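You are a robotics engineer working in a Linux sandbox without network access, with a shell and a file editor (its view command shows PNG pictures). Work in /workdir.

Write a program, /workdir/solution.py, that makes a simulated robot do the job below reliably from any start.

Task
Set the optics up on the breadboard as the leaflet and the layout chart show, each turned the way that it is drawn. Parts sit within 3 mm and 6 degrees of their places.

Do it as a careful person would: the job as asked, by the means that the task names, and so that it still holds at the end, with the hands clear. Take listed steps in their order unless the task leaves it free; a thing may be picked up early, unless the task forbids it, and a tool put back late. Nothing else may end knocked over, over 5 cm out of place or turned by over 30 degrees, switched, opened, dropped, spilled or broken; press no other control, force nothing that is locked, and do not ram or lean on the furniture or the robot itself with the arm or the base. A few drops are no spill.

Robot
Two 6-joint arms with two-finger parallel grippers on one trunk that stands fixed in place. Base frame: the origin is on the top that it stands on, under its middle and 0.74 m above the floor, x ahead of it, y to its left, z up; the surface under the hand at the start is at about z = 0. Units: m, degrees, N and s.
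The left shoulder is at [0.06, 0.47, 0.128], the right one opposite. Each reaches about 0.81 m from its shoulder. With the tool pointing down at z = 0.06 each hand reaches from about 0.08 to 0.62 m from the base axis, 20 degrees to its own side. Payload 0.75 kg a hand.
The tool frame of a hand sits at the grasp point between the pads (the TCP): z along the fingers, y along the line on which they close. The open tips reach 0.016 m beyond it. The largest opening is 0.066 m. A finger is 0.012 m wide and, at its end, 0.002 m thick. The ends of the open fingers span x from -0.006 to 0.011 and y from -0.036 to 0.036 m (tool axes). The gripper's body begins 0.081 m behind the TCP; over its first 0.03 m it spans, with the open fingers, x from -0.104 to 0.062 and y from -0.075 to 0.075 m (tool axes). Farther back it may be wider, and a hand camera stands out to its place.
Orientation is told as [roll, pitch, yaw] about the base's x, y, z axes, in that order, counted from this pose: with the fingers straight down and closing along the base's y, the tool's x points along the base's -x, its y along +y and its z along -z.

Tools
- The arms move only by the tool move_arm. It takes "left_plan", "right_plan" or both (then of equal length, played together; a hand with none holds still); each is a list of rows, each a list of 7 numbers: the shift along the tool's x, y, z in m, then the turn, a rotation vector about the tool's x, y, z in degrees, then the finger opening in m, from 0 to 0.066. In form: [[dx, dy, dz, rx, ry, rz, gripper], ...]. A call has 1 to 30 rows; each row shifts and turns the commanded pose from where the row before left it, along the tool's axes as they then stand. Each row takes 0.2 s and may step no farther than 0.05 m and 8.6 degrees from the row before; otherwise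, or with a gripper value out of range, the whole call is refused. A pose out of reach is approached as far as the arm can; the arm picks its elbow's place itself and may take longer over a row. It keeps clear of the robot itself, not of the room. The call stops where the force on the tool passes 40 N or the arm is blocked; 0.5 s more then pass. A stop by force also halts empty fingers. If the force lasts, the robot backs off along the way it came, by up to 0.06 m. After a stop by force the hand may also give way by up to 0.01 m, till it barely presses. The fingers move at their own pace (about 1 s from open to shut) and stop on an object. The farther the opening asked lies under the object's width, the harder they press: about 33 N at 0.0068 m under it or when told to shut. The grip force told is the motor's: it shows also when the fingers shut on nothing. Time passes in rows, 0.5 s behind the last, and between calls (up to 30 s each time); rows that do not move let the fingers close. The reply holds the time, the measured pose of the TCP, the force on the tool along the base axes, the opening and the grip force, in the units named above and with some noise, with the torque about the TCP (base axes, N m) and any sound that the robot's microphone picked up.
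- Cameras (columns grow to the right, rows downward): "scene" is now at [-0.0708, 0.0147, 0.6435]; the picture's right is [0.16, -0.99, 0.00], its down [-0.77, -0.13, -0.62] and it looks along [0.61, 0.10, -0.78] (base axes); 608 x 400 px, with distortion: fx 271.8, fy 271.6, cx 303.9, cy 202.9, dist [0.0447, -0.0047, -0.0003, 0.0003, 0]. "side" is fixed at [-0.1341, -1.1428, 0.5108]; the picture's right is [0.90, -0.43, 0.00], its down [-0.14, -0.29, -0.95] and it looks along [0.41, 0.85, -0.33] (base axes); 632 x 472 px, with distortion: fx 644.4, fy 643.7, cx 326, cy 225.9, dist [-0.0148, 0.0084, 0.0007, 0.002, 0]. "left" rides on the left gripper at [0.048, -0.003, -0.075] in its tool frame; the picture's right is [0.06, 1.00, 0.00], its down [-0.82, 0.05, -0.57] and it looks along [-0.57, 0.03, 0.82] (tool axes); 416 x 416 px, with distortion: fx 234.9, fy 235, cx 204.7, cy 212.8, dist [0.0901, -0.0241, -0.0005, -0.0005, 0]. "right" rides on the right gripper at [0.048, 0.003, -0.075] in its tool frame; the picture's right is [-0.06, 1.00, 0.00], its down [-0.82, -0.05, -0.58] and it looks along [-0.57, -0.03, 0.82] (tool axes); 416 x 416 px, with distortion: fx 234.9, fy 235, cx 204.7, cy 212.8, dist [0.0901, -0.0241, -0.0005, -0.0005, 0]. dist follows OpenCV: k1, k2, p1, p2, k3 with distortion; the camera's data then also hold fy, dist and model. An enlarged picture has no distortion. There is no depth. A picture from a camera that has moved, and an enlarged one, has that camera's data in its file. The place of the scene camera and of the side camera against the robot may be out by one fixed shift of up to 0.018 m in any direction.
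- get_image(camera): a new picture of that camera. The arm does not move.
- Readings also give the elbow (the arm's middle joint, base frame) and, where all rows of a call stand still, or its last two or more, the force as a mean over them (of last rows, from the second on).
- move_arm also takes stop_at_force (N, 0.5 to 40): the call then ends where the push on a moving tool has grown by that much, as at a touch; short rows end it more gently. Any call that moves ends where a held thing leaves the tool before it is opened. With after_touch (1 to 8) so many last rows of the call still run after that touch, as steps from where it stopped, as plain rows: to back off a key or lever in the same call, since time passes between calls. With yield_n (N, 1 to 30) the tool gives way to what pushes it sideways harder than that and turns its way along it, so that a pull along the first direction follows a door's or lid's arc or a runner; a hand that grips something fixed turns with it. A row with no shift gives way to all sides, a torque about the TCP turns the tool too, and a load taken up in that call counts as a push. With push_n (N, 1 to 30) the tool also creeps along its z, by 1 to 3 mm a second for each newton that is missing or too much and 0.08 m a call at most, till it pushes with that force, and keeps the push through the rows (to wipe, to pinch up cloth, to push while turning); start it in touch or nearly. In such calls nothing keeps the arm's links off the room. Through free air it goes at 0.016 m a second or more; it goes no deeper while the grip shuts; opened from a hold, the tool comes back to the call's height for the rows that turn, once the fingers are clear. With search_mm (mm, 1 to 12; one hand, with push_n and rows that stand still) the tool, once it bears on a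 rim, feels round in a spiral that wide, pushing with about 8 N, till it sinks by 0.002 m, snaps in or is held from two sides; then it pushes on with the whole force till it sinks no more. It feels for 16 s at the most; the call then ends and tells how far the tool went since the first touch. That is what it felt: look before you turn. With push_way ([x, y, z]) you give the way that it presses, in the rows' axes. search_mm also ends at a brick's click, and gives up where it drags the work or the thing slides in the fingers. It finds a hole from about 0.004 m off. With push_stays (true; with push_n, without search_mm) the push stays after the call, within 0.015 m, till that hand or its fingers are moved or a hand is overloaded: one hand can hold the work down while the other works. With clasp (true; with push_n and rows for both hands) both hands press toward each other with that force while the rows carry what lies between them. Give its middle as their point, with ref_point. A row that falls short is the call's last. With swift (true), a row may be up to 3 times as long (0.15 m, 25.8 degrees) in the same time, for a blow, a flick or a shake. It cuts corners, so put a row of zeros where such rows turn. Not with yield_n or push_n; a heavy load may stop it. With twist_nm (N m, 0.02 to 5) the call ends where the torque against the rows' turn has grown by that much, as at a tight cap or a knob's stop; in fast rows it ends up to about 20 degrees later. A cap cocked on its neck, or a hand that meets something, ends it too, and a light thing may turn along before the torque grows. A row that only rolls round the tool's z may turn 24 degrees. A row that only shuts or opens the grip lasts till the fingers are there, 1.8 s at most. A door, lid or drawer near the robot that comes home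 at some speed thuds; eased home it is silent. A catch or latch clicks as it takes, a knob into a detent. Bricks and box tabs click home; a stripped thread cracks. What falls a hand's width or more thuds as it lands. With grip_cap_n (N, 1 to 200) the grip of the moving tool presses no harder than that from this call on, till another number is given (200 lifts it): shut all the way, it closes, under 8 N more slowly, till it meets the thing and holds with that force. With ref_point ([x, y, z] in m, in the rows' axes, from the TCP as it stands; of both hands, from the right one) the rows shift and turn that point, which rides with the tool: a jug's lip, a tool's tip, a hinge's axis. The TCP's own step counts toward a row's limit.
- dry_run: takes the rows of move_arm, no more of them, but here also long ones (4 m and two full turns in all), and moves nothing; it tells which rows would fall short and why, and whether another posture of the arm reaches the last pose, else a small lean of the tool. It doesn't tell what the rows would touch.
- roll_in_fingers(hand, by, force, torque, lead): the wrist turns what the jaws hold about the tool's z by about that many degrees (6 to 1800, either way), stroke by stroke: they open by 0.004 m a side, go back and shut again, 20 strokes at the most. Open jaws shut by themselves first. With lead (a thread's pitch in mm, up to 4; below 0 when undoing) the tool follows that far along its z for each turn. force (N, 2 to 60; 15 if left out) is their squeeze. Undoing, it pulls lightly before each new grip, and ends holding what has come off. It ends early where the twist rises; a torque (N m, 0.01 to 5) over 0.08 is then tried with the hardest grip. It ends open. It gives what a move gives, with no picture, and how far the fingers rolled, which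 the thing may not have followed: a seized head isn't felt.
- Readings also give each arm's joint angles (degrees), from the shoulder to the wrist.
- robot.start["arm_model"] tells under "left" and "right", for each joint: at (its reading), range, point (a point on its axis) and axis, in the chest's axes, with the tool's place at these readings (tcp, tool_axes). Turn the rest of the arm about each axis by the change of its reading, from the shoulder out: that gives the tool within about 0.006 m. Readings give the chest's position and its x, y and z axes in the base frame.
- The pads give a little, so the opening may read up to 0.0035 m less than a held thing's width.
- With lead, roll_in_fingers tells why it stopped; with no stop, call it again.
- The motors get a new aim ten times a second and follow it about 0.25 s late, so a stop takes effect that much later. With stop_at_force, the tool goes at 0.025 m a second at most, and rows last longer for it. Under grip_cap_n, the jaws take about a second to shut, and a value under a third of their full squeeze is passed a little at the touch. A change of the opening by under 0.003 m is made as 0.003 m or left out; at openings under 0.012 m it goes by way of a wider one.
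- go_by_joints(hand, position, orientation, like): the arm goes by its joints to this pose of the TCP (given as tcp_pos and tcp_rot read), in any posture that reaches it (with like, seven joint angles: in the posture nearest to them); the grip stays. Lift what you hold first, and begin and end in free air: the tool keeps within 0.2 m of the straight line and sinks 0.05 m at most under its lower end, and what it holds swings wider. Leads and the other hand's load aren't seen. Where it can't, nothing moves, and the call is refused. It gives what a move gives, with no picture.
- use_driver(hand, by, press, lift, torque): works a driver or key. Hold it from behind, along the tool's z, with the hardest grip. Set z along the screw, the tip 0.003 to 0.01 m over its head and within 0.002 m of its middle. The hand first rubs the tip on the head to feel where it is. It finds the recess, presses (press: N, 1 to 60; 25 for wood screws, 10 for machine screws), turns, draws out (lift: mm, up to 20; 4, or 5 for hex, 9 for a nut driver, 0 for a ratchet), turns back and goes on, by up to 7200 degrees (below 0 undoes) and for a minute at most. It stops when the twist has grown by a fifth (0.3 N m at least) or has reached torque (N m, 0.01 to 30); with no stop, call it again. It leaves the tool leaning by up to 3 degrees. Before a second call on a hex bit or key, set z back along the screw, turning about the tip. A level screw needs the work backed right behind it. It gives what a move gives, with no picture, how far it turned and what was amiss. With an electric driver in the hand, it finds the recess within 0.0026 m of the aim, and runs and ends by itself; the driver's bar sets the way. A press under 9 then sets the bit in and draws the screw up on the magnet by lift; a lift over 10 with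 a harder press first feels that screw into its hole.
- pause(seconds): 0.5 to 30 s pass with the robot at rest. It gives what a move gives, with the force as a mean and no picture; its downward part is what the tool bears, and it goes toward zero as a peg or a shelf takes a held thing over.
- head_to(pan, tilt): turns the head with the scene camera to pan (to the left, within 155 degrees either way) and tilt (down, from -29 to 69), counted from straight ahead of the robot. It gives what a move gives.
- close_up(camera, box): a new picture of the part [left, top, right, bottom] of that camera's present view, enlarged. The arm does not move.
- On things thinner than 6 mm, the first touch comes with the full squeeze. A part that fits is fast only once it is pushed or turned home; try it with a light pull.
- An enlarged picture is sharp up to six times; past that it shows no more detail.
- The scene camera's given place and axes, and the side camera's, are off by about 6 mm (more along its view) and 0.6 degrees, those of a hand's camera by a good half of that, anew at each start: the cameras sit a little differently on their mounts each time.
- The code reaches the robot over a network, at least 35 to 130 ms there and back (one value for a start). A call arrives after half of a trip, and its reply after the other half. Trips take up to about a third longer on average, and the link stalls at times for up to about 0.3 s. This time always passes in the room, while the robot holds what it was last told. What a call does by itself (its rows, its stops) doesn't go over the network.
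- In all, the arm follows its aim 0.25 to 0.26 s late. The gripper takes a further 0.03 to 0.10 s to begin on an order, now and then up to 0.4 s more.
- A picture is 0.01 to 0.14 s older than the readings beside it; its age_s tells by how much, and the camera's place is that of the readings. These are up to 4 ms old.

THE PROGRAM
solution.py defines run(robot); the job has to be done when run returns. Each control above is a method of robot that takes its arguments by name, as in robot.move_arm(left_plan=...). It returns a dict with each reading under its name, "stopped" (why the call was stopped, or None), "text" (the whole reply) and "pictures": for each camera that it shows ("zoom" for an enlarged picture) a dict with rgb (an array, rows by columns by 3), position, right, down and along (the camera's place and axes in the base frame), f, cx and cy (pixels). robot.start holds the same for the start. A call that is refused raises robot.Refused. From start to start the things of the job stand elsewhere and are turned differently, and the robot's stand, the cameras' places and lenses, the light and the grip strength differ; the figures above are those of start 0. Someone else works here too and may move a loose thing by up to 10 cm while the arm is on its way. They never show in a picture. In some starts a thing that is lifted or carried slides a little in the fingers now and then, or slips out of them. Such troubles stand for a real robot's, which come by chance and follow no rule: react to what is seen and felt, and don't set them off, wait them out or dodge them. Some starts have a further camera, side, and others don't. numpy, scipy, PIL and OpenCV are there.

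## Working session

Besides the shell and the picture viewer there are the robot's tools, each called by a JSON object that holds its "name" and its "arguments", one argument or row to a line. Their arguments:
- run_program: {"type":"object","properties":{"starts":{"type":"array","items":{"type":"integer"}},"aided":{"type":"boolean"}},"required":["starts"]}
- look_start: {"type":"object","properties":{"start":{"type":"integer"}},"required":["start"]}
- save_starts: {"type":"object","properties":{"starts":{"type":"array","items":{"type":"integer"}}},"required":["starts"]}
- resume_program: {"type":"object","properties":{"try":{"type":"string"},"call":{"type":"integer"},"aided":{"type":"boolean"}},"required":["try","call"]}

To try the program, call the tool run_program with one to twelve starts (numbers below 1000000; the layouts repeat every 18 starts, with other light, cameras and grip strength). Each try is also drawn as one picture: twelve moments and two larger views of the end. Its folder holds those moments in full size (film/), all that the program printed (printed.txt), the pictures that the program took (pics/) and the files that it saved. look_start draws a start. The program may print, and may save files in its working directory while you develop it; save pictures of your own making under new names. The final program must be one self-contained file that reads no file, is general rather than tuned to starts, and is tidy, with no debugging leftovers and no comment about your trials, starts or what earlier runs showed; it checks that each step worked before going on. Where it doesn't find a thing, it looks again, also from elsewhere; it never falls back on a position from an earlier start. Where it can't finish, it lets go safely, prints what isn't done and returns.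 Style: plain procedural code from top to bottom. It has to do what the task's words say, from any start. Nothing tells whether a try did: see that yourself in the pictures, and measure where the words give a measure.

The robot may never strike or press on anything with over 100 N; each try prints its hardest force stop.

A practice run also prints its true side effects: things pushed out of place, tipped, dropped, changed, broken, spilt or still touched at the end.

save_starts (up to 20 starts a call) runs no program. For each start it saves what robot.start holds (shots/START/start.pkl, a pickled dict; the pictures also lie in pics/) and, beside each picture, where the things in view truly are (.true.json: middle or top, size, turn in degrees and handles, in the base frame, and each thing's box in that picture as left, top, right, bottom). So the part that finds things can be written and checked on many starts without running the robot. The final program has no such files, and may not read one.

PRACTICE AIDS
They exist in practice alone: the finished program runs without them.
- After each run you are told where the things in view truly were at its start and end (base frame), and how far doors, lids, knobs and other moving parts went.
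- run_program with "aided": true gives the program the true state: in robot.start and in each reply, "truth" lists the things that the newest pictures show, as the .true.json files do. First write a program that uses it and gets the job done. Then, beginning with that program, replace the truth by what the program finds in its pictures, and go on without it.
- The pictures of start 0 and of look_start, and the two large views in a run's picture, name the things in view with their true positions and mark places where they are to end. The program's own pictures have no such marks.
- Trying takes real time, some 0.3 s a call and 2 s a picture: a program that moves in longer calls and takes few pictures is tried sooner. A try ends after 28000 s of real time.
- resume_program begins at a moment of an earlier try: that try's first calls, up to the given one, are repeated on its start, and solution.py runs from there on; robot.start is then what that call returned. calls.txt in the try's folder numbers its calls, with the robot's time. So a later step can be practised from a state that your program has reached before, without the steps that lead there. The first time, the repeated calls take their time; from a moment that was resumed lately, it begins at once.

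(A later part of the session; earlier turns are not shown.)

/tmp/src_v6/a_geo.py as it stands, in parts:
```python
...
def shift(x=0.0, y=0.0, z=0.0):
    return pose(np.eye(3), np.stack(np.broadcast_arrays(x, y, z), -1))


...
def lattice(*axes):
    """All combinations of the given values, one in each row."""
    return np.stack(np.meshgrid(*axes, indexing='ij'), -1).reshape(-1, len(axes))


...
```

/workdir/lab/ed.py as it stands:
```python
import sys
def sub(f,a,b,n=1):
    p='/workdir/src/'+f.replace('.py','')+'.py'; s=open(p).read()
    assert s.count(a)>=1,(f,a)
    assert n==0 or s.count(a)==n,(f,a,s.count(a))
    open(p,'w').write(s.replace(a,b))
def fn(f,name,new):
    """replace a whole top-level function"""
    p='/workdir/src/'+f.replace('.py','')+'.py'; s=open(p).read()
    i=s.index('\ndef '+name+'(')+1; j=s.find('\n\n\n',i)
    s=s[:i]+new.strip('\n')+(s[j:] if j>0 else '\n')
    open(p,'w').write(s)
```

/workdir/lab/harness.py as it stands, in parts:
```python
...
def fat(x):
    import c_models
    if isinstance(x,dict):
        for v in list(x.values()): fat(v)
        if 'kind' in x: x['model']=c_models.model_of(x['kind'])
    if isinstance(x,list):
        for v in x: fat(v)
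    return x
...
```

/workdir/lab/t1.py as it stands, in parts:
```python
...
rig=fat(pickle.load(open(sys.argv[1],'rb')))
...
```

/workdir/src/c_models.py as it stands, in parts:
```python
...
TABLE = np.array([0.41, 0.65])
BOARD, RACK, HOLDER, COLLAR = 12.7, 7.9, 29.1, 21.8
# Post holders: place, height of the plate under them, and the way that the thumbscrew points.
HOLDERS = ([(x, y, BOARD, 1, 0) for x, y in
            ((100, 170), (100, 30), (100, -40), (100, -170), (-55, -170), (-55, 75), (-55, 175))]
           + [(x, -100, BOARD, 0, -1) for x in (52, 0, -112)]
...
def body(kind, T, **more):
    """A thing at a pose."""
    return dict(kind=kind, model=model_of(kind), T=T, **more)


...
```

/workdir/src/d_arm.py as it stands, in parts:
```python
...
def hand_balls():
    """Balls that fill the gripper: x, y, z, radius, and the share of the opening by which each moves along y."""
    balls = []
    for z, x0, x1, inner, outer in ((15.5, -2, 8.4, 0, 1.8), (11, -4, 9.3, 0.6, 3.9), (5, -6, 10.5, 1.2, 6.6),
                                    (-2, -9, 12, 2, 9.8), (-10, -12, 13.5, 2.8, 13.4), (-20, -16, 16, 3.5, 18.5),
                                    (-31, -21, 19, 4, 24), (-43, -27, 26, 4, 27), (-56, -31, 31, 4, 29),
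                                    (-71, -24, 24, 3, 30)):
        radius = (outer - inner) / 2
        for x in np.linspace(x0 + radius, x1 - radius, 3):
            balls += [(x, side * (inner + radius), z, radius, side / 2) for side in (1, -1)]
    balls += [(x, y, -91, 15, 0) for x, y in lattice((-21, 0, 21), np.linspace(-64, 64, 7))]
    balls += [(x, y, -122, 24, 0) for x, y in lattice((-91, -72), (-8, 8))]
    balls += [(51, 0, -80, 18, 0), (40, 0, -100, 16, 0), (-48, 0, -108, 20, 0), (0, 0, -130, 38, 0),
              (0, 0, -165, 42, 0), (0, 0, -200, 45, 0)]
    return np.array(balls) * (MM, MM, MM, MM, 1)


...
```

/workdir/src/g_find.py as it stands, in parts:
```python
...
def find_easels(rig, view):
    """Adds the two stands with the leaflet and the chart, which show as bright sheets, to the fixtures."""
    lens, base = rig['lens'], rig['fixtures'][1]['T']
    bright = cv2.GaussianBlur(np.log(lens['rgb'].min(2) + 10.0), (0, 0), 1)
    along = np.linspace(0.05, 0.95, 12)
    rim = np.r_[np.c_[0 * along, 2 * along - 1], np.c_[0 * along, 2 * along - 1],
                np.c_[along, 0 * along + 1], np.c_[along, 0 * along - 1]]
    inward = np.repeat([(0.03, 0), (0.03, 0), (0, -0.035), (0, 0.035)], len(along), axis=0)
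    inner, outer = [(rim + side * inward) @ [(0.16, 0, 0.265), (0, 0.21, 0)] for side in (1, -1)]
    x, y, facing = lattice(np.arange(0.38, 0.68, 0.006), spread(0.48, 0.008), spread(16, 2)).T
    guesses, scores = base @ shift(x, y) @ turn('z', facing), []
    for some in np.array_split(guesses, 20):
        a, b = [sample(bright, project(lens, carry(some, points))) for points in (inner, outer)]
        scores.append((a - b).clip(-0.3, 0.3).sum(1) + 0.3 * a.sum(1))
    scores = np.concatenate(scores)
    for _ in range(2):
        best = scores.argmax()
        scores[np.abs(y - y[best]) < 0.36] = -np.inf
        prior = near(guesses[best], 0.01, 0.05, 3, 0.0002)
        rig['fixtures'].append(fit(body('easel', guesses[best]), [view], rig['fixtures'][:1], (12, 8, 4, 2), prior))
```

View /tmp/m.png

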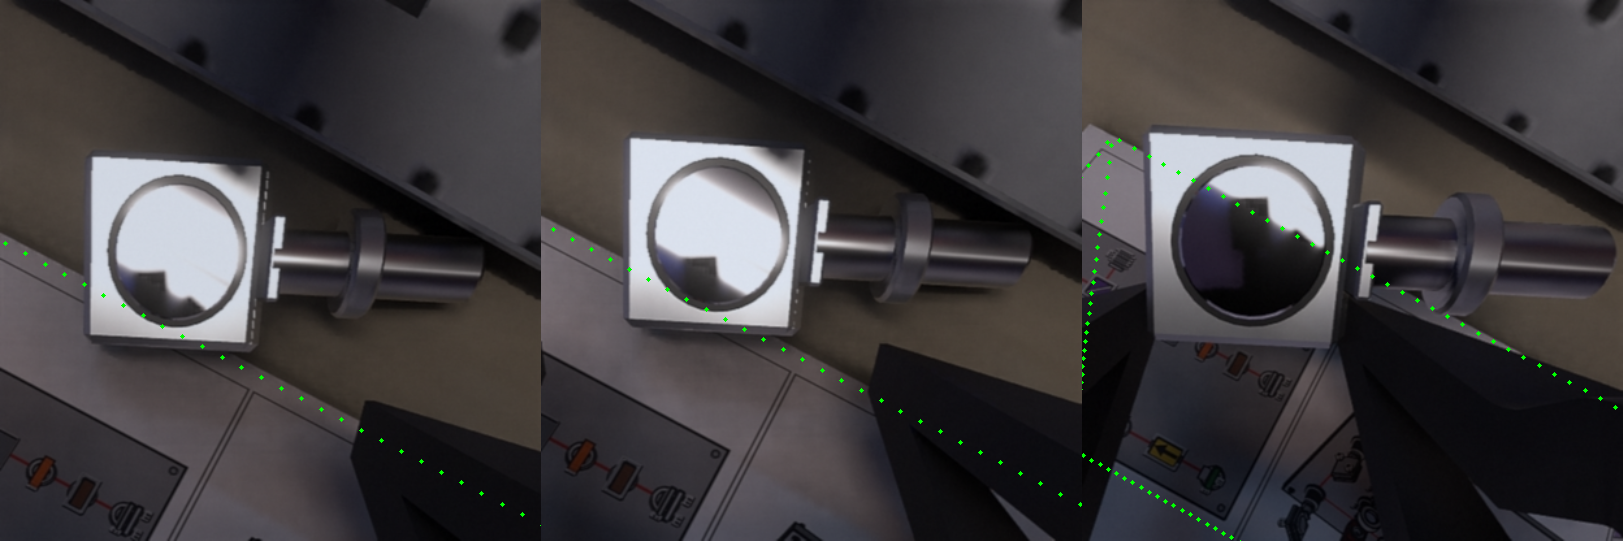

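```bash
cd /workdir/lab; cat t1.py; cat > /tmp/e.py <<'E'
from ed import *
sub('d_arm',"balls += [(x, y, -91, 15, 0) for","balls += [(x, y, -91, 17, 0) for")
sub('d_arm',"    balls += [(x, y, -122, 24, 0) for x, y in lattice((-91, -72), (-8, 8))]\n","    balls += [(x, y, -122, 24, 0) for x, y in lattice((-91, -72), (-8, 8))] + [(-97, y, -103, 14, 0) for y in (-12, 0, 12)]\n")
sub('d_arm',"    balls += [(x, y, -122, 24, 0) for x, y in lattice((-91, -72), (-8, 8))] + [(-97, y, -103, 14, 0) for y in (-12, 0, 12)]\n","    balls += [(x, y, -122, 24, 0) for x, y in lattice((-91, -72), (-8, 8))]\n    balls += [(-97, y, -103, 14, 0) for y in (-12, 0, 12)]\n")
sub('g_find',"""        rig['fixtures'].append(fit(body('easel', guesses[best]), [view], rig['fixtures'][:1], (12, 8, 4, 2), prior))
""","""        easel = fit(body('easel', guesses[best]), [view], rig['fixtures'][:1], (12, 8, 4, 2), prior)
        rig['fixtures'].append(dict(easel, T=easel['T'] @ shift(-SHEET)))
""")
sub('c_models',"BOARD, RACK, HOLDER, COLLAR = 12.7, 7.9, 29.1, 21.8\n","BOARD, RACK, HOLDER, COLLAR = 12.7, 7.9, 29.1, 21.8\n# How far a sheet stands out in front of its easel (m).\nSHEET = 0.006\n")
E
PYTHONPATH=. python /tmp/e.py; git -C /workdir status 2>/dev/null | head -1; diff -r /tmp/src_v6 ../src -x __pycache__
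```

```text
import sys,pickle,time
from harness import *
import harness
harness.log=lambda *a:None
from j_act import *
import i_plan
rig=fat(pickle.load(open(sys.argv[1],'rb')))
lim=float(sys.argv[3]) if len(sys.argv)>3 else 0
def ag(rig,arm,tools,o):
    g=guard_room(joints_for(arm,tools),o).min();print('   agree?',arm['hand'],round(g*1e3,1));return g>lim
i_plan.robot_agrees=ag
part=[p for p in rig['parts'] if p['kind'].startswith(sys.argv[2])][0]
goal=[g for g in open_goals(rig) if g['kind']==part['kind']][0]
print(part['T'].round(3)*1e3)
tools,widths,gc=grasps_of(part['kind'])
c=reach_costs(rig,part['T'][None],tools)[0]+gc/2
print('finite',np.isfinite(c).sum(1));bl=crowding(rig,part,part['T'],tools,widths,c);print('finite',np.isfinite(c).sum(1))
for side,arm in enumerate(rig['arms'].values()):
  for j in np.argsort(c[side])[:25]:
    if np.isfinite(c[side,j]):
        t=part['T']@tools[j];q=joints_for(arm,t)
        print(arm['hand'],j,f'{c[side,j]:.1f} w{widths[j]*1e3:.0f}',carry(tools[j],FINGERTIP)*1e3,tools[j][:3,2].round(2)*100,'tilt',np.degrees(np.arccos(-t[2,2])).round(),'guard',(guard_room(q,widths[j]+.008)*1e3).round(),bl.get(j,{}).get('kind'))
m=plan(rig,part,goal);print(m['cost'],m.get('moves'),m['blocker'] and m['blocker']['kind'])
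diff -r -x __pycache__ /tmp/src_v6/c_models.py ../src/c_models.py
23a24,25
> # How far a sheet stands out in front of its easel (m).
> SHEET = 0.006
199c201
<     """Gives a part the pose in which it is seen: of all that look alike, the one nearest to its last."""
---
>     """Gives a part the pose in which it is seen: of all that look alike, the one with least turn and slide of foot."""
201c203,204
<     part.update(T=poses[length(gap(part.get('last', T), poses)[:, 3:]).argmin()], mark=None)
---
>     change = gap(part.get('last', T), poses)
>     part.update(T=poses[(length(change[:, 3:]) + length(change[:, :3]) / 0.05).argmin()], mark=None)
diff -r -x __pycache__ /tmp/src_v6/d_arm.py ../src/d_arm.py
198c198
<     balls += [(x, y, -91, 15, 0) for x, y in lattice((-21, 0, 21), np.linspace(-64, 64, 7))]
---
>     balls += [(x, y, -91, 17, 0) for x, y in lattice((-21, 0, 21), np.linspace(-64, 64, 7))]
199a200
>     balls += [(-97, y, -103, 14, 0) for y in (-12, 0, 12)]
diff -r -x __pycache__ /tmp/src_v6/g_find.py ../src/g_find.py
401c401,402
<         rig['fixtures'].append(fit(body('easel', guesses[best]), [view], rig['fixtures'][:1], (12, 8, 4, 2), prior))
---
>         easel = fit(body('easel', guesses[best]), [view], rig['fixtures'][:1], (12, 8, 4, 2), prior)
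>         rig['fixtures'].append(dict(easel, T=easel['T'] @ shift(-SHEET)))
```

```bash
cd /workdir; ls; ls lab src; wc -l src/*; cat lab/build.py; diff -r /tmp/src_v6 src | head -80
```

```text
dev
lab
mont.py
pics
runs
shots
solution.py
src
start0
lab:
__pycache__
body.py
build.py
data.py
ds.py
ds1.py
ds2.py
e2.py
easel.py
ed.py
g1.py
g2.py
g3.py
g4.py
gt.py
gt0.pkl
gt1.pkl
gt2.pkl
gt3.pkl
gt4.pkl
gt5.pkl
gt6.pkl
gt7.pkl
gt8.pkl
gt9.pkl
harness.py
jam.py
l.sh
m.py
mem.py
ov.py
p1.py
p2.py
pm.py
r.py
refit.py
resume.sh
s1.py
s10.py
s11.py
s12.py
s13.py
s2.py
s3.py
s4.py
s5.py
s6.py
s7.py
s8.py
s9.py
solution_v1.py
solution_v2.py
solution_v3.py
t1.py
t2.py
t3.py
t4.py
wrapper.py

src:
__pycache__
a_geo.py
b_shapes.py
c_models.py
d_arm.py
e_vision.py
f_calibrate.py
g_find.py
h_survey.py
i_plan.py
j_act.py
      0 src/__pycache__
    107 src/a_geo.py
    145 src/b_shapes.py
    239 src/c_models.py
    357 src/d_arm.py
    221 src/e_vision.py
    190 src/f_calibrate.py
    402 src/g_find.py
    131 src/h_survey.py
    315 src/i_plan.py
    393 src/j_act.py
   2500 total
import glob,re
out=[]
for f in sorted(glob.glob('/workdir/src/[a-j]_*.py')):
    lines=[l for l in open(f).read().split('\n') if not re.match(r'from [a-j]_\w+ import',l) and not re.search(r'\b(TRACE|SNAP|RAW)\(',l) and l.strip()!="before = arm['q'], arm['aim']"]
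    out.append('\n'.join(lines).strip('\n'))
s='\n\n\n'.join(out)+'\n'
s=s.replace("def run(robot):\n    rig = new_rig(robot)\n    work(rig)\n\n\ndef work(rig):\n    checked = False\n","def run(robot):\n    rig, checked = new_rig(robot), False\n")
open('/workdir/solution.py','w').write(s)
print(len(s.split('\n')),'lines; long:',[i+1 for i,l in enumerate(s.split('\n')) if len(l)>120])
compile(s,'s','exec')
Binary files /tmp/src_v6/__pycache__/c_models.cpython-313.pyc and src/__pycache__/c_models.cpython-313.pyc differ
diff -r /tmp/src_v6/c_models.py src/c_models.py
23a24,25
> # How far a sheet stands out in front of its easel (m).
> SHEET = 0.006
199c201
<     """Gives a part the pose in which it is seen: of all that look alike, the one nearest to its last."""
---
>     """Gives a part the pose in which it is seen: of all that look alike, the one with least turn and slide of foot."""
201c203,204
<     part.update(T=poses[length(gap(part.get('last', T), poses)[:, 3:]).argmin()], mark=None)
---
>     change = gap(part.get('last', T), poses)
>     part.update(T=poses[(length(change[:, 3:]) + length(change[:, :3]) / 0.05).argmin()], mark=None)
diff -r /tmp/src_v6/d_arm.py src/d_arm.py
198c198
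<     balls += [(x, y, -91, 15, 0) for x, y in lattice((-21, 0, 21), np.linspace(-64, 64, 7))]
---
>     balls += [(x, y, -91, 17, 0) for x, y in lattice((-21, 0, 21), np.linspace(-64, 64, 7))]
199a200
>     balls += [(-97, y, -103, 14, 0) for y in (-12, 0, 12)]
diff -r /tmp/src_v6/g_find.py src/g_find.py
401c401,402
<         rig['fixtures'].append(fit(body('easel', guesses[best]), [view], rig['fixtures'][:1], (12, 8, 4, 2), prior))
---
>         easel = fit(body('easel', guesses[best]), [view], rig['fixtures'][:1], (12, 8, 4, 2), prior)
>         rig['fixtures'].append(dict(easel, T=easel['T'] @ shift(-SHEET)))wc: src/__pycache__: Is a directory
```

```bash
cd /workdir; export OMP_NUM_THREADS=1 OPENBLAS_NUM_THREADS=1; python lab/build.py; cp solution.py lab/solution_v4.py; grep -n "TRACE\|SNAP\|RAW(" solution.py; tail -60 solution.py
```

```text
2464 lines; long: []
        if arm['held']:
            arm['setbacks'] += 1
            note(rig, rig['robot'].pause(seconds=1))
            set_down(rig, arm)


def advance(rig, goal):
    """Takes stock of the table and makes one move toward the goal, if that is still open."""
    if not rig['parts']:
        get_bearings(rig)
    if any(kind not in rig['unfound'] or (goal and kind == goal['kind']) for kind in lost_kinds(rig)):
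        survey(rig, table_map(rig))
    review(rig)
    if goal and goal is next_goal(rig):
        move = next_move(rig, goal)
        if move['cost'] == np.inf or move['blocker']:
            push_clear(rig, move['part'])
        else:
            pick(rig, move)
            set_down(rig, move['arm'])


def next_goal(rig):
    """The first open goal of the leaflet; within a step, one that gives trouble waits for the others."""
    return min(open_goals(rig), key=lambda goal: (goal['step'], rig['tries'][goal['name']] // 5), default=None)


def attempt(rig, action, *arguments):
    """Carries out an action and tells whether it worked. A hand pose that went wrong is shunned from then on."""
    try:
        action(rig, *arguments)
        return True
    except (Mishap, rig['robot'].Refused, ValueError, IndexError, cv2.error) as trouble:
        print(f'Setback: {trouble}.')
        for arm in rig['arms'].values():
            if arm['attempt'] is not None:
                arm.update(failures=[*arm['failures'], arm['attempt']], attempt=None)
        return False


def withdraw(rig):
    """Sets aside whatever is still in a hand, and takes both hands clear."""
    for arm in rig['arms'].values():
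        arm['goal'] = None
    empty_hands(rig)
    park_both(rig)


def run(robot):
    rig, checked = new_rig(robot), False
    while True:
        goal = next_goal(rig)
        name = goal['name'] if goal else 'last check'
        if (checked and not goal) or rig['tries'][name] >= 15:
            break
        rig['tries'][name] += 1
        checked = attempt(rig, empty_hands) and attempt(rig, advance, goal) and not goal
    any(attempt(rig, withdraw) for _ in range(6))
    left = [goal['name'] for goal in open_goals(rig)]
    print('Not done: ' + '; '.join(left) + '.' if left else 'All parts are set up as the chart shows.')
```

{"name": "run_program", "arguments": {
  "starts": [420,423,406,407,408,409]
}}

```text
start 420: the program ran to its end; ended at 1381 s after 1076 calls; force stops 0; side effects: none; picture: runs/045_start420/film.png
truly, at the start (base frame, m): fibre collimator middle [0.531, -0.142, 0.039], turned -80.0 degrees; half-wave plate middle [0.234, 0.243, 0.053], turned 145.0 degrees; brass iris middle [0.53, -0.06, 0.045], turned 15.0 degrees; silver mirror middle [0.224, 0.4, 0.019], turned -7.0 degrees; silver mirror middle [0.204, -0.136, 0.019], turned -179.0 degrees; silver mirror middle [0.523, 0.219, 0.012], turned -154.0 degrees; quarter-wave plate middle [0.418, -0.058, 0.053], turned 173.0 degrees; focusing lens middle [0.421, 0.401, 0.049], turned -85.0 degrees; red photodiode middle [0.2, 0.35, 0.047], turned 135.0 degrees; beam dump middle [0.381, -0.334, 0.039], turned -145.0 degrees; optical isolator middle [0.457, -0.335, 0.013], turned 33.0 degrees; splitter cube middle [0.399, 0.623, 0.015], turned -9.0 degrees; vapour cell middle [0.121, -0.226, 0.014], turned -63.0 degrees; magnetic shield middle [0.401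, 0.545, 0.017], turned -4.0 degrees; filter block middle [0.342, -0.393, 0.018], turned -79.0 degrees; leaflet middle [0.642, 0.333, 0.133], turned -88.0 degrees
truly, at the end (base frame, m): fibre collimator middle [0.46, 0.27, 0.06], turned 0.0 degrees; half-wave plate middle [0.46, 0.13, 0.061], turned 1.0 degrees; brass iris middle [0.46, 0.06, 0.065], turned 0.0 degrees; silver mirror middle [0.3, -0.075, 0.062], turned 136.0 degrees; silver mirror middle [0.305, 0.283, 0.062], turned 0.0 degrees; silver mirror middle [0.466, -0.075, 0.062], turned -135.0 degrees; quarter-wave plate middle [0.305, 0.174, 0.061], turned 180.0 degrees; focusing lens middle [0.36, 0.0, 0.061], turned 90.0 degrees; red photodiode middle [0.411, 0.0, 0.067], turned -90.0 degrees; beam dump middle [0.25, 0.0, 0.06], turned 90.0 degrees; optical isolator middle [0.46, 0.2, 0.083], turned -90.0 degrees; splitter cube middle [0.305, 0.0, 0.083], turned -90.0 degrees; vapour cell middle [0.305, 0.092, 0.083], turned 90.0 degrees; magnetic shield middle [0.305, 0.092, 0.085], turned -90.0 degrees; filter block middle [0.305, 0.224, 0.083], turned 0.0 degrees; leaflet middle [0.657, 0.331, 0.133], turned -86.0 degrees
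All parts are set up as the chart shows.

start 423: the program ran to its end; ended at 1224 s after 1060 calls; force stops 0; side effects: none; picture: runs/045_start423/film.png
truly, at the start (base frame, m): fibre collimator middle [0.232, -0.017, 0.052], turned 53.0 degrees; half-wave plate middle [0.231, 0.24, 0.041], turned -95.0 degrees; brass iris middle [0.451, -0.285, 0.045], turned 42.0 degrees; silver mirror middle [0.357, 0.156, 0.026], turned -177.0 degrees; silver mirror middle [0.272, -0.279, 0.019], turned 86.0 degrees; silver mirror middle [0.233, 0.404, 0.019], turned -94.0 degrees; quarter-wave plate middle [0.191, -0.458, 0.041], turned -57.0 degrees; focusing lens middle [0.411, 0.436, 0.041], turned 131.0 degrees; red photodiode middle [0.52, 0.126, 0.047], turned -21.0 degrees; beam dump middle [0.395, -0.382, 0.047], turned 96.0 degrees; optical isolator middle [0.157, -0.287, 0.013], turned 42.0 degrees; splitter cube middle [0.169, 0.384, 0.015], turned 104.0 degrees; vapour cell middle [0.308, -0.521, 0.014], turned 85.0 degrees; magnetic shield middle [0.481, 0.36, 0.017], turned 7.0 degrees; filter block middle [0.524, -0.335, 0.018], turned -167.0 degrees; layout chart middle [0.669, -0.275, 0.133], turned -90.0 degrees
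truly, at the end (base frame, m): fibre collimator middle [0.46, 0.119, 0.06], turned 0.0 degrees; half-wave plate middle [0.46, -0.02, 0.061], turned 180.0 degrees; brass iris middle [0.46, -0.09, 0.065], turned 179.0 degrees; silver mirror middle [0.305, 0.133, 0.062], turned 0.0 degrees; silver mirror middle [0.465, -0.225, 0.062], turned -135.0 degrees; silver mirror middle [0.3, -0.226, 0.062], turned 135.0 degrees; quarter-wave plate middle [0.305, 0.024, 0.061], turned 180.0 degrees; focusing lens middle [0.36, -0.15, 0.061], turned 90.0 degrees; red photodiode middle [0.411, -0.15, 0.067], turned -90.0 degrees; beam dump middle [0.25, -0.15, 0.06], turned 90.0 degrees; optical isolator middle [0.46, 0.05, 0.083], turned -90.0 degrees; splitter cube middle [0.305, -0.15, 0.083], turned -90.0 degrees; vapour cell middle [0.305, -0.058, 0.083], turned 90.0 degrees; magnetic shield middle [0.306, -0.058, 0.085], turned -90.0 degrees; filter block middle [0.305, 0.074, 0.083], turned -180.0 degrees
All parts are set up as the chart shows.

start 406: the program ran to its end; ended at 1542 s after 1181 calls; force stops 0; side effects: none; picture: runs/045_start406/film.png
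truly, at the start (base frame, m): fibre collimator middle [0.373, -0.325, 0.039], turned 6.0 degrees; half-wave plate middle [0.183, 0.424, 0.049], turned 33.0 degrees; brass iris middle [0.162, 0.073, 0.057], turned 81.0 degrees; silver mirror middle [0.067, 0.2, 0.019], turned -3.0 degrees; silver mirror middle [0.255, -0.074, 0.029], turned -178.0 degrees; silver mirror middle [0.394, 0.448, 0.017], turned 2.0 degrees; quarter-wave plate middle [0.422, -0.037, 0.041], turned 34.0 degrees; focusing lens middle [0.091, 0.091, 0.041], turned 86.0 degrees; red photodiode middle [0.355, 0.548, 0.047], turned 69.0 degrees; beam dump middle [0.279, 0.094, 0.052], turned -93.0 degrees; optical isolator middle [0.193, -0.317, 0.013], turned -46.0 degrees; splitter cube middle [-0.019, 0.258, 0.015], turned 135.0 degrees; vapour cell middle [0.008, -0.262, 0.014], turned 100.0 degrees; magnetic shield middle [0.22, 0.573, 0.017], turned 66.0 degrees; filter block middle [0.23, -0.404, 0.018], turned 91.0 degrees; leaflet middle [0.521, 0.362, 0.133], turned -81.0 degrees
truly, at the end (base frame, m): fibre collimator middle [0.36, 0.269, 0.06], turned 0.0 degrees; half-wave plate middle [0.36, 0.13, 0.061], turned -180.0 degrees; brass iris middle [0.36, 0.06, 0.065], turned 0.0 degrees; silver mirror middle [0.199, -0.076, 0.062], turned 135.0 degrees; silver mirror middle [0.366, -0.076, 0.062], turned -135.0 degrees; silver mirror middle [0.205, 0.283, 0.062], turned 0.0 degrees; quarter-wave plate middle [0.205, 0.174, 0.061], turned -1.0 degrees; focusing lens middle [0.26, 0.0, 0.061], turned -90.0 degrees; red photodiode middle [0.312, 0.0, 0.067], turned -90.0 degrees; beam dump middle [0.15, 0.0, 0.06], turned 90.0 degrees; optical isolator middle [0.36, 0.2, 0.083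], turned -90.0 degrees; splitter cube middle [0.205, 0.0, 0.083], turned 90.0 degrees; vapour cell middle [0.205, 0.092, 0.083], turned 90.0 degrees; magnetic shield middle [0.204, 0.091, 0.085], turned -90.0 degrees; filter block middle [0.205, 0.224, 0.083], turned 0.0 degrees; leaflet middle [0.521, 0.362, 0.133], turned -81.0 degrees
Setback: the left arm fell short.
All parts are set up as the chart shows.

start 407: the program ran to its end; ended at 1573 s after 1279 calls; force stops 0; side effects: none; picture: runs/045_start407/film.png
truly, at the start (base frame, m): fibre collimator middle [0.427, -0.028, 0.052], turned 84.0 degrees; half-wave plate middle [0.457, 0.262, 0.049], turned -166.0 degrees; brass iris middle [0.24, -0.122, 0.057], turned -166.0 degrees; silver mirror middle [0.38, 0.392, 0.019], turned 8.0 degrees; silver mirror middle [0.537, -0.153, 0.016], turned 163.0 degrees; silver mirror middle [0.362, 0.049, 0.029], turned 59.0 degrees; quarter-wave plate middle [0.382, -0.121, 0.053], turned 117.0 degrees; focusing lens middle [0.178, 0.329, 0.041], turned 23.0 degrees; red photodiode middle [0.517, 0.213, 0.047], turned 55.0 degrees; beam dump middle [0.538, -0.343, 0.039], turned 78.0 degrees; optical isolator middle [0.298, -0.503, 0.013], turned 164.0 degrees; splitter cube middle [0.474, 0.373, 0.015], turned -83.0 degrees; vapour cell middle [0.423, -0.474, 0.014], turned 8.0 degrees; magnetic shield middle [0.138, 0.138, 0.017], turned 81.0 degrees; filter block middle [0.524, -0.254, 0.018], turned 52.0 degrees; leaflet middle [0.656, 0.232, 0.133], turned -92.0 degrees
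truly, at the end (base frame, m): fibre collimator middle [0.46, 0.119, 0.06], turned 0.0 degrees; half-wave plate middle [0.46, -0.019, 0.061], turned -179.0 degrees; brass iris middle [0.46, -0.09, 0.065], turned 180.0 degrees; silver mirror middle [0.466, -0.225, 0.062], turned -135.0 degrees; silver mirror middle [0.305, 0.133, 0.062], turned 0.0 degrees; silver mirror middle [0.3, -0.225, 0.062], turned 135.0 degrees; quarter-wave plate middle [0.305, 0.024, 0.061], turned -179.0 degrees; focusing lens middle [0.361, -0.15, 0.061], turned 90.0 degrees; red photodiode middle [0.411, -0.15, 0.067], turned -90.0 degrees; beam dump middle [0.25, -0.15, 0.06], turned 90.0 degrees; optical isolator middle [0.46, 0.051, 0.083], turned -90.0 degrees; splitter cube middle [0.305, -0.15, 0.083], turned -90.0 degrees; vapour cell middle [0.305, -0.058, 0.083], turned 90.0 degrees; magnetic shield middle [0.306, -0.057, 0.085], turned -90.0 degrees; filter block middle [0.305, 0.074, 0.083], turned 0.0 degrees
Setback: the right arm stopped in row 5 (right hand): the held thing left the tool; the commanded pose is now the measured one.
Setback: the mirror has slipped out of the fingers.
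All parts are set up as the chart shows.

start 408: the program ran to its end; ended at 1572 s after 1250 calls; force stops 0; side effects: none; picture: runs/045_start408/film.png
truly, at the start (base frame, m): fibre collimator middle [0.397, -0.186, 0.052], turned 105.0 degrees; half-wave plate middle [0.187, 0.061, 0.041], turned -18.0 degrees; brass iris middle [0.474, -0.458, 0.045], turned 20.0 degrees; silver mirror middle [0.484, 0.214, 0.026], turned 118.0 degrees; silver mirror middle [0.296, -0.301, 0.024], turned -136.0 degrees; silver mirror middle [0.26, 0.349, 0.024], turned 65.0 degrees; quarter-wave plate middle [0.347, -0.069, 0.053], turned 28.0 degrees; focusing lens middle [0.346, 0.12, 0.053], turned 131.0 degrees; red photodiode middle [0.383, 0.005, 0.025], turned 92.0 degrees; beam dump middle [0.423, -0.038, 0.052], turned 83.0 degrees; optical isolator middle [0.128, -0.285, 0.013], turned 101.0 degrees; splitter cube middle [0.175, 0.276, 0.015], turned -117.0 degrees; vapour cell middle [0.211, -0.396, 0.014], turned -12.0 degrees; magnetic shield middle [0.093, 0.276, 0.017], turned -12.0 degrees; filter block middle [0.252, -0.475, 0.018], turned -46.0 degrees; layout chart middle [0.637, -0.221, 0.133], turned -96.0 degrees
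truly, at the end (base frame, m): fibre collimator middle [0.46, 0.169, 0.06], turned 0.0 degrees; half-wave plate middle [0.46, 0.03, 0.061], turned 0.0 degrees; brass iris middle [0.46, -0.04, 0.065], turned -1.0 degrees; silver mirror middle [0.305, 0.183, 0.062], turned 0.0 degrees; silver mirror middle [0.466, -0.175, 0.062], turned -135.0 degrees; silver mirror middle [0.3, -0.175, 0.062], turned 135.0 degrees; quarter-wave plate middle [0.305, 0.074, 0.061], turned 0.0 degrees; focusing lens middle [0.36, -0.1, 0.061], turned 90.0 degrees; red photodiode middle [0.411, -0.1, 0.067], turned -89.0 degrees; beam dump middle [0.25, -0.1, 0.06], turned 89.0 degrees; optical isolator middle [0.46, 0.1, 0.083], turned -90.0 degrees; splitter cube middle [0.305, -0.1, 0.083], turned -90.0 degrees; vapour cell middle [0.305, -0.008, 0.083], turned -90.0 degrees; magnetic shield middle [0.305, -0.008, 0.085], turned 90.0 degrees; filter block middle [0.305, 0.124, 0.083], turned 180.0 degrees
Setback: the photodiode has moved.
Setback: the left arm stopped in row 24 (left hand): the held thing left the tool; the commanded pose is now the measured one.
Setback: the photodiode has slipped out of the fingers.
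Setback: the left arm stopped in row 7 (left hand): the held thing left the tool; the commanded pose is now the measured one.
Setback: the mirror has slipped out of the fingers.
All parts are set up as the chart shows.

start 409: the program ran to its end; ended at 1418 s after 1063 calls; force stops 0; side effects: none; picture: runs/045_start409/film.png
truly, at the start (base frame, m): fibre collimator middle [0.092, -0.33, 0.039], turned 116.0 degrees; half-wave plate middle [0.241, 0.244, 0.053], turned -76.0 degrees; brass iris middle [0.442, -0.148, 0.045], turned -109.0 degrees; silver mirror middle [0.328, 0.329, 0.017], turned -91.0 degrees; silver mirror middle [0.436, -0.265, 0.019], turned 156.0 degrees; silver mirror middle [0.305, 0.134, 0.029], turned 137.0 degrees; quarter-wave plate middle [0.339, 0.015, 0.053], turned -28.0 degrees; focusing lens middle [0.137, 0.154, 0.053], turned -137.0 degrees; red photodiode middle [0.111, 0.067, 0.047], turned 157.0 degrees; beam dump middle [0.259, -0.156, 0.047], turned -136.0 degrees; optical isolator middle [0.11, -0.144, 0.013], turned -2.0 degrees; splitter cube middle [0.433, 0.358, 0.015], turned 142.0 degrees; vapour cell middle [0.295, -0.346, 0.014], turned 95.0 degrees; magnetic shield middle [0.249, 0.607, 0.017], turned 170.0 degrees; filter block middle [0.424, -0.054, 0.018], turned 89.0 degrees; layout chart middle [0.569, -0.125, 0.133], turned -90.0 degrees
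truly, at the end (base frame, m): fibre collimator middle [0.36, 0.27, 0.06], turned 0.0 degrees; half-wave plate middle [0.36, 0.13, 0.061], turned 1.0 degrees; brass iris middle [0.36, 0.06, 0.065], turned 0.0 degrees; silver mirror middle [0.2, -0.075, 0.062], turned 135.0 degrees; silver mirror middle [0.366, -0.076, 0.062], turned -135.0 degrees; silver mirror middle [0.205, 0.283, 0.062], turned 0.0 degrees; quarter-wave plate middle [0.205, 0.174, 0.061], turned -1.0 degrees; focusing lens middle [0.26, 0.0, 0.061], turned 90.0 degrees; red photodiode middle [0.311, 0.0, 0.067], turned -90.0 degrees; beam dump middle [0.149, 0.0, 0.06], turned 90.0 degrees; optical isolator middle [0.36, 0.2, 0.083], turned -90.0 degrees; splitter cube middle [0.205, 0.0, 0.083], turned 90.0 degrees; vapour cell middle [0.205, 0.093, 0.083], turned 90.0 degrees; magnetic shield middle [0.205, 0.092, 0.085], turned -90.0 degrees; filter block middle [0.205, 0.224, 0.083], turned 180.0 degrees; leaflet middle [0.569, 0.325, 0.133], turned -90.0 degrees
Setback: the mirror has moved.
Setback: the mirror has moved.
Setback: the beam dump has moved.
All parts are set up as the chart shows.
```

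```bash
cd /workdir; ls runs/045_start420 | head; ls runs/045_start420/pics | wc -l; cat lab/easel.py; cat lab/body.py; head -30 runs/045_start420/calls.txt
```

```text
calls.txt
film
film.png
pics
printed.txt
solution.py
762
import sys,glob,cv2,numpy as np
# shift of the two easels between the first and the last whole scene picture / film frame
for d in sorted(sum([glob.glob(f'/workdir/runs/{r}*') for r in sys.argv[1:]],[])):
    fs=sorted(glob.glob(d+'/film/*.png'))
    if not fs: continue
    ims=[cv2.imread(f,0) for f in fs]; last=ims[-1]; h,w=last.shape
    out=[]
    for k in range(1,11):
        a=ims[k]
        p=cv2.goodFeaturesToTrack(last,400,0.02,4,mask=np.pad(np.ones((h//4,w),np.uint8),((0,h-h//4),(0,0))))
        q,st,err=cv2.calcOpticalFlowPyrLK(last,a,p,None,winSize=(15,15),maxLevel=2)
        ok=(st[:,0]>0)&(err[:,0]<10); m=(q-p)[:,0]; L=p[:,0,0]<w/2
        out.append(' '.join(f"{np.percentile(np.linalg.norm(m[ok&s],axis=1),60):.1f}" if (ok&s).sum()>8 else ' - ' for s in (L,~L)))
    print(d[-13:],' | '.join(out))
import sys,glob,pickle
sys.path.insert(0,'/workdir/lab')
from harness import *
from j_act import *
# least gap of the gripper's body (and of the fingers to the easels) over the executed poses
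num=lambda s:int(s.split('snap')[-1][:-4])
for d in sorted(sum([glob.glob(f'/workdir/runs/{r}*') for r in sys.argv[1:]],[])):
    snaps=sorted(glob.glob(d+'/snap*.pkl'),key=num);raws=[]
    with open(d+'/raw.pkl','rb') as f:
        while True:
            try: raws.append(pickle.load(f))
            except EOFError: break
    out=[]
    for a,b in zip(snaps,snaps[1:]):
        rig=fat(pickle.load(open(a,'rb')))
        if not rig['parts']: continue
        rs=[r for r in raws if num(a)<r[0]<=num(b)]
        if not rs: continue
        things=surroundings(rig);T=np.array([tool_at(rig['arms'][r[1]],r[4]) for r in rs])
        for name,k in(('body',BALLS[:,4]==0),('fing',BALLS[:,4]!=0)):
            room=clearances(hand_points(T,0.05)[:,k],BALLS[k,3],things)
            names=[t['kind'] for t in things]+['table']
            if name=='fing': room[:,[n!='easel' for n in names]]=1
            i,j=np.unravel_index(room.argmin(),room.shape)
            if room[i,j]<0.007:
                per=clearances(hand_points(T[i:i+1],0.05)[0][k][:,None],BALLS[k,3][:,None],things)[:,j] if False else np.array([clearances(p[None,None],np.array([r]),things)[0,j] for p,r in zip(hand_points(T[i:i+1],0.05)[0][k],BALLS[k,3])])
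                out.append(f"{rs[i][0]} {name} {names[j]} {room[i,j]*1e3:.1f} ball{(BALLS[k][per.argmin(),:3]*1e3).round().astype(int).tolist()}")
    print(d[-12:],'; '.join(out))
1 0.9 s go_by_joints
2 4.4 s move_arm
3 5.3 s go_by_joints
4 7.9 s move_arm
5 9.1 s head_to
6 9.1 s get_image
7 13.7 s close_up
8 13.7 s close_up
9 13.8 s close_up
10 14.1 s close_up
11 14.1 s close_up
12 14.2 s close_up
13 14.2 s close_up
14 14.3 s close_up
15 14.3 s close_up
16 14.4 s close_up
17 14.5 s close_up
18 14.5 s close_up
19 14.6 s close_up
20 14.6 s close_up
21 14.7 s close_up
22 14.8 s close_up
23 14.8 s close_up
24 14.8 s close_up
25 14.9 s close_up
26 15.0 s close_up
27 15.0 s close_up
28 15.1 s close_up
29 15.2 s close_up
30 15.2 s close_up
```

View /workdir/runs/045_start420/film.png

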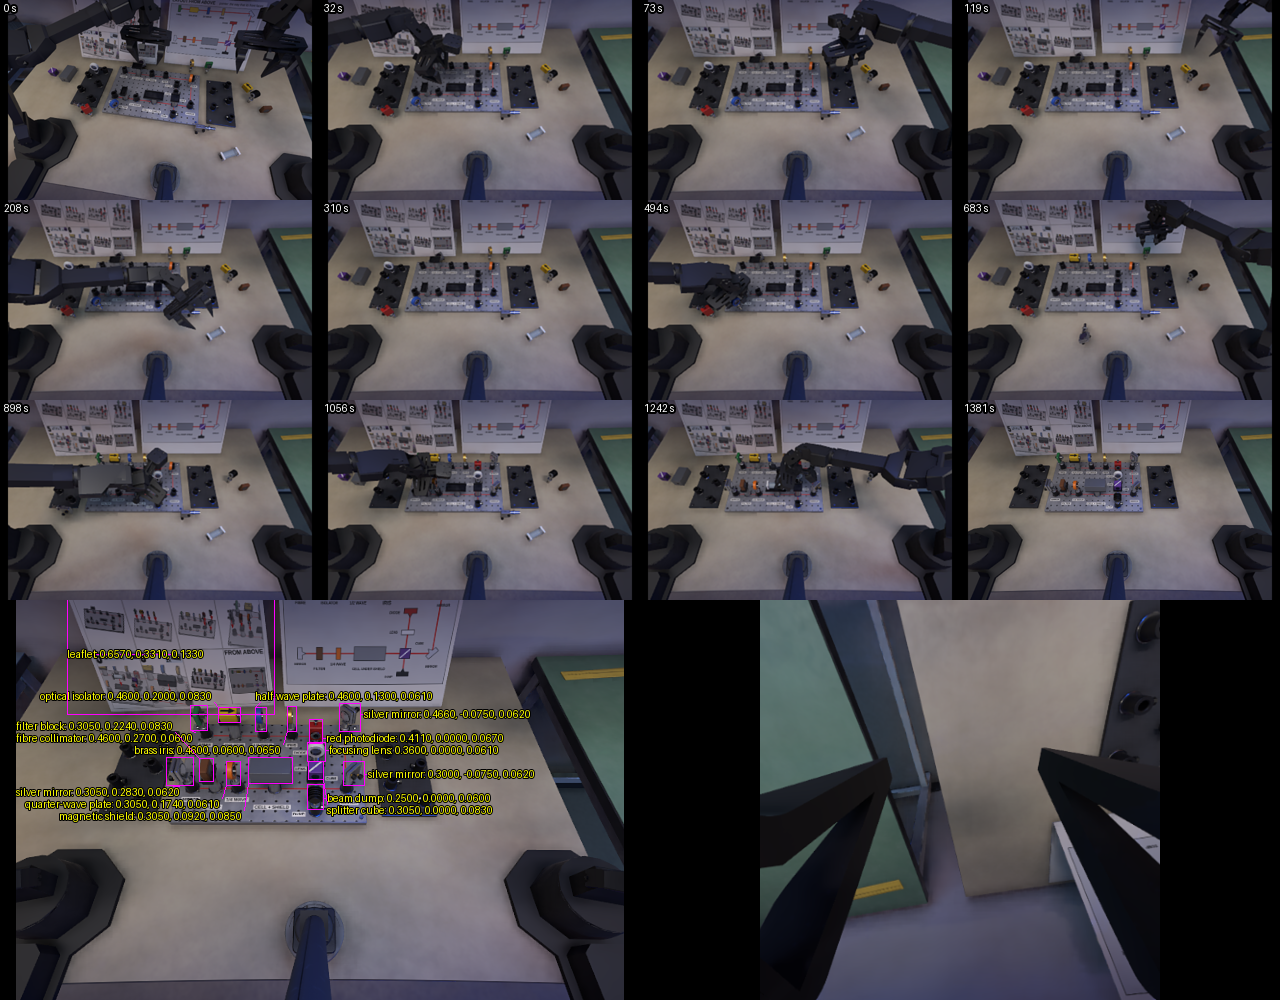

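```bash
cd /workdir; python lab/easel.py 045; ls runs/045_start420/pics | grep -v json | tr '\n' ' ' | cut -c1-3500
```

```text
/045_start406 0.1 0.2 | 0.2 0.2 | 0.1 0.2 | 0.1 0.3 | 0.1 0.2 | 0.1 0.2 | 0.2 0.2 | 0.1 0.2 | 0.1 0.3 | 0.1 0.3
/045_start407 0.2 0.2 | 0.2 0.3 | 0.2 0.3 | 0.3 0.3 | 0.2 0.3 | 0.3 0.3 | 0.3 0.3 | 0.2 0.2 | 0.2 0.3 | 0.2 0.3
/045_start408 0.2 0.2 | 0.1 0.3 | 0.1 0.2 | 0.1 0.2 | 0.1 0.2 | 0.1 0.2 | 0.1 0.2 | 0.1 0.2 | 0.1 0.2 | 0.1 0.2
/045_start409 0.2 0.3 | 0.2 0.3 | 0.3 0.3 | 0.1 0.3 | 0.2 0.4 | 0.2 0.3 | 0.1 0.2 | 0.2 0.3 | 0.1 0.3 | 0.1 0.2
/045_start420 5.7 0.3 | 4.8 0.3 | 4.8 0.2 | 5.0 0.2 | 4.8 0.2 | 4.9 0.3 | 0.2 47.7 | 0.2 0.3 | 0.2 0.3 | 0.1 0.3
/045_start423 0.1 0.3 | 0.1 0.3 | 0.2 0.3 | 0.1 0.3 | 0.2 0.3 | 0.1 0.3 | 0.1 0.3 | 0.1 0.3 | 0.2 0.2 | 0.2 0.3
000_left.png 000_right.png 000_scene.png 000_side.png 007_scene.png 008_zoom.png 009_zoom.png 010_zoom.png 011_zoom.png 012_zoom.png 014_zoom.png 015_zoom.png 016_zoom.png 017_zoom.png 018_zoom.png 019_zoom.png 020_zoom.png 021_zoom.png 022_zoom.png 023_zoom.png 024_zoom.png 025_zoom.png 026_zoom.png 027_zoom.png 028_zoom.png 029_zoom.png 030_zoom.png 031_zoom.png 032_zoom.png 033_zoom.png 034_zoom.png 035_zoom.png 036_zoom.png 040_left.png 044_left.png 047_left.png 051_left.png 055_left.png 058_left.png 062_left.png 065_left.png 072_right.png 075_right.png 079_right.png 083_right.png 090_zoom.png 094_zoom.png 098_zoom.png 1000_zoom.png 1001_zoom.png 1002_zoom.png 1003_zoom.png 1004_zoom.png 1007_zoom.png 1011_zoom.png 1017_zoom.png 1021_zoom.png 1022_zoom.png 1025_zoom.png 1026_zoom.png 1035_zoom.png 1041_zoom.png 1044_zoom.png 1045_zoom.png 1046_zoom.png 1047_zoom.png 1048_zoom.png 1049_zoom.png 104_zoom.png 1052_zoom.png 1057_zoom.png 1063_zoom.png 1066_zoom.png 1067_zoom.png 1070_zoom.png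 1071_zoom.png 1076_zoom.png 1082_zoom.png 1085_zoom.png 1086_zoom.png 1087_zoom.png 1088_zoom.png 1089_zoom.png 108_zoom.png 1090_zoom.png 1093_zoom.png 1097_zoom.png 1103_zoom.png 1106_zoom.png 1107_zoom.png 1111_zoom.png 1112_zoom.png 1117_zoom.png 1123_zoom.png 1127_zoom.png 1128_zoom.png 1129_zoom.png 112_zoom.png 1130_zoom.png 1131_zoom.png 1132_zoom.png 116_zoom.png 119_zoom.png 123_zoom.png 126_zoom.png 130_zoom.png 133_zoom.png 139_zoom.png 142_zoom.png 146_zoom.png 149_zoom.png 153_zoom.png 156_zoom.png 160_zoom.png 166_zoom.png 169_zoom.png 174_zoom.png 180_zoom.png 183_zoom.png 189_zoom.png 192_zoom.png 198_zoom.png 203_zoom.png 207_zoom.png 210_zoom.png 213_zoom.png 217_zoom.png 220_zoom.png 223_zoom.png 229_zoom.png 232_zoom.png 235_zoom.png 239_zoom.png 242_zoom.png 245_zoom.png 246_zoom.png 247_zoom.png 248_zoom.png 249_zoom.png 252_zoom.png 257_zoom.png 263_zoom.png 266_zoom.png 267_zoom.png 270_zoom.png 271_zoom.png 284_zoom.png 290_zoom.png 293_zoom.png 294_zoom.png 295_zoom.png 296_zoom.png 297_zoom.png 298_zoom.png 301_zoom.png 305_zoom.png 313_zoom.png 316_zoom.png 317_zoom.png 320_zoom.png 321_zoom.png 329_zoom.png 336_zoom.png 339_zoom.png 340_zoom.png 341_zoom.png 342_zoom.png 343_zoom.png 344_zoom.png 347_zoom.png 351_zoom.png 361_zoom.png 364_zoom.png 365_zoom.png 375_zoom.png 378_zoom.png 379_zoom.png 380_zoom.png 381_zoom.png 382_zoom.png 385_zoom.png 389_zoom.png 395_zoom.png 399_zoom.png 400_zoom.png 409_zoom.png 412_zoom.png 413_zoom.png 414_zoom.png 415_zoom.png 416_zoom.png 419_zoom.png 423_zoom.png 431_zoom.png 434_zoom.png 435_zoom.png 438_zoom.png 439_zoom.png 444_zoom.png 450_zoom.png 453_zoom.png 454_zoom.png 455_zoom.png 456_zoom.png 457_zoom.png 458_zoom.png 461_zoom.png 466_zoom.png 472_zoom.png 475_zoom.png 476_zoom.png 479_zoom.png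 480_zoom.png 487_zoom.png 493_zoom.png 497_zoom.png 498_zoom.png 499_zoom.png 500_zoom.png 501_zoom.png 502_zoom.png 505_zoom.png 509_zoom.png 515_zoom.png 518_zoom.png 519_zoom.png 522_zoom.png 523_zoom.png 529_zoom.png 535_zoom.png 539_zoom.png 540_zoom.png 541_zoom.png 542_zoom.png 543_zoom.png 544_zoom.png 547_zoom.png 551_zoom.png 558_zoom.png 562_zoom.png 563_zoom.png 566_zoom.png 567_zoom.png 573_zoom.png 579_zoom.png 583_zoom.png 584_zoom.png 585_zoom.png 586_zoom.png 587_zoom.png 588_zoom.png 591_zoom.png 595_zoom.png 602_zoom.png 605_zoom.png 606_zoom.png 609_zoom.png 610_zoom.png 618_zoom.png 624_zoom.png 628_zoom.png 629_zoom.png 630_zoom.png 631_zoom.png 632_zoom.pn
```

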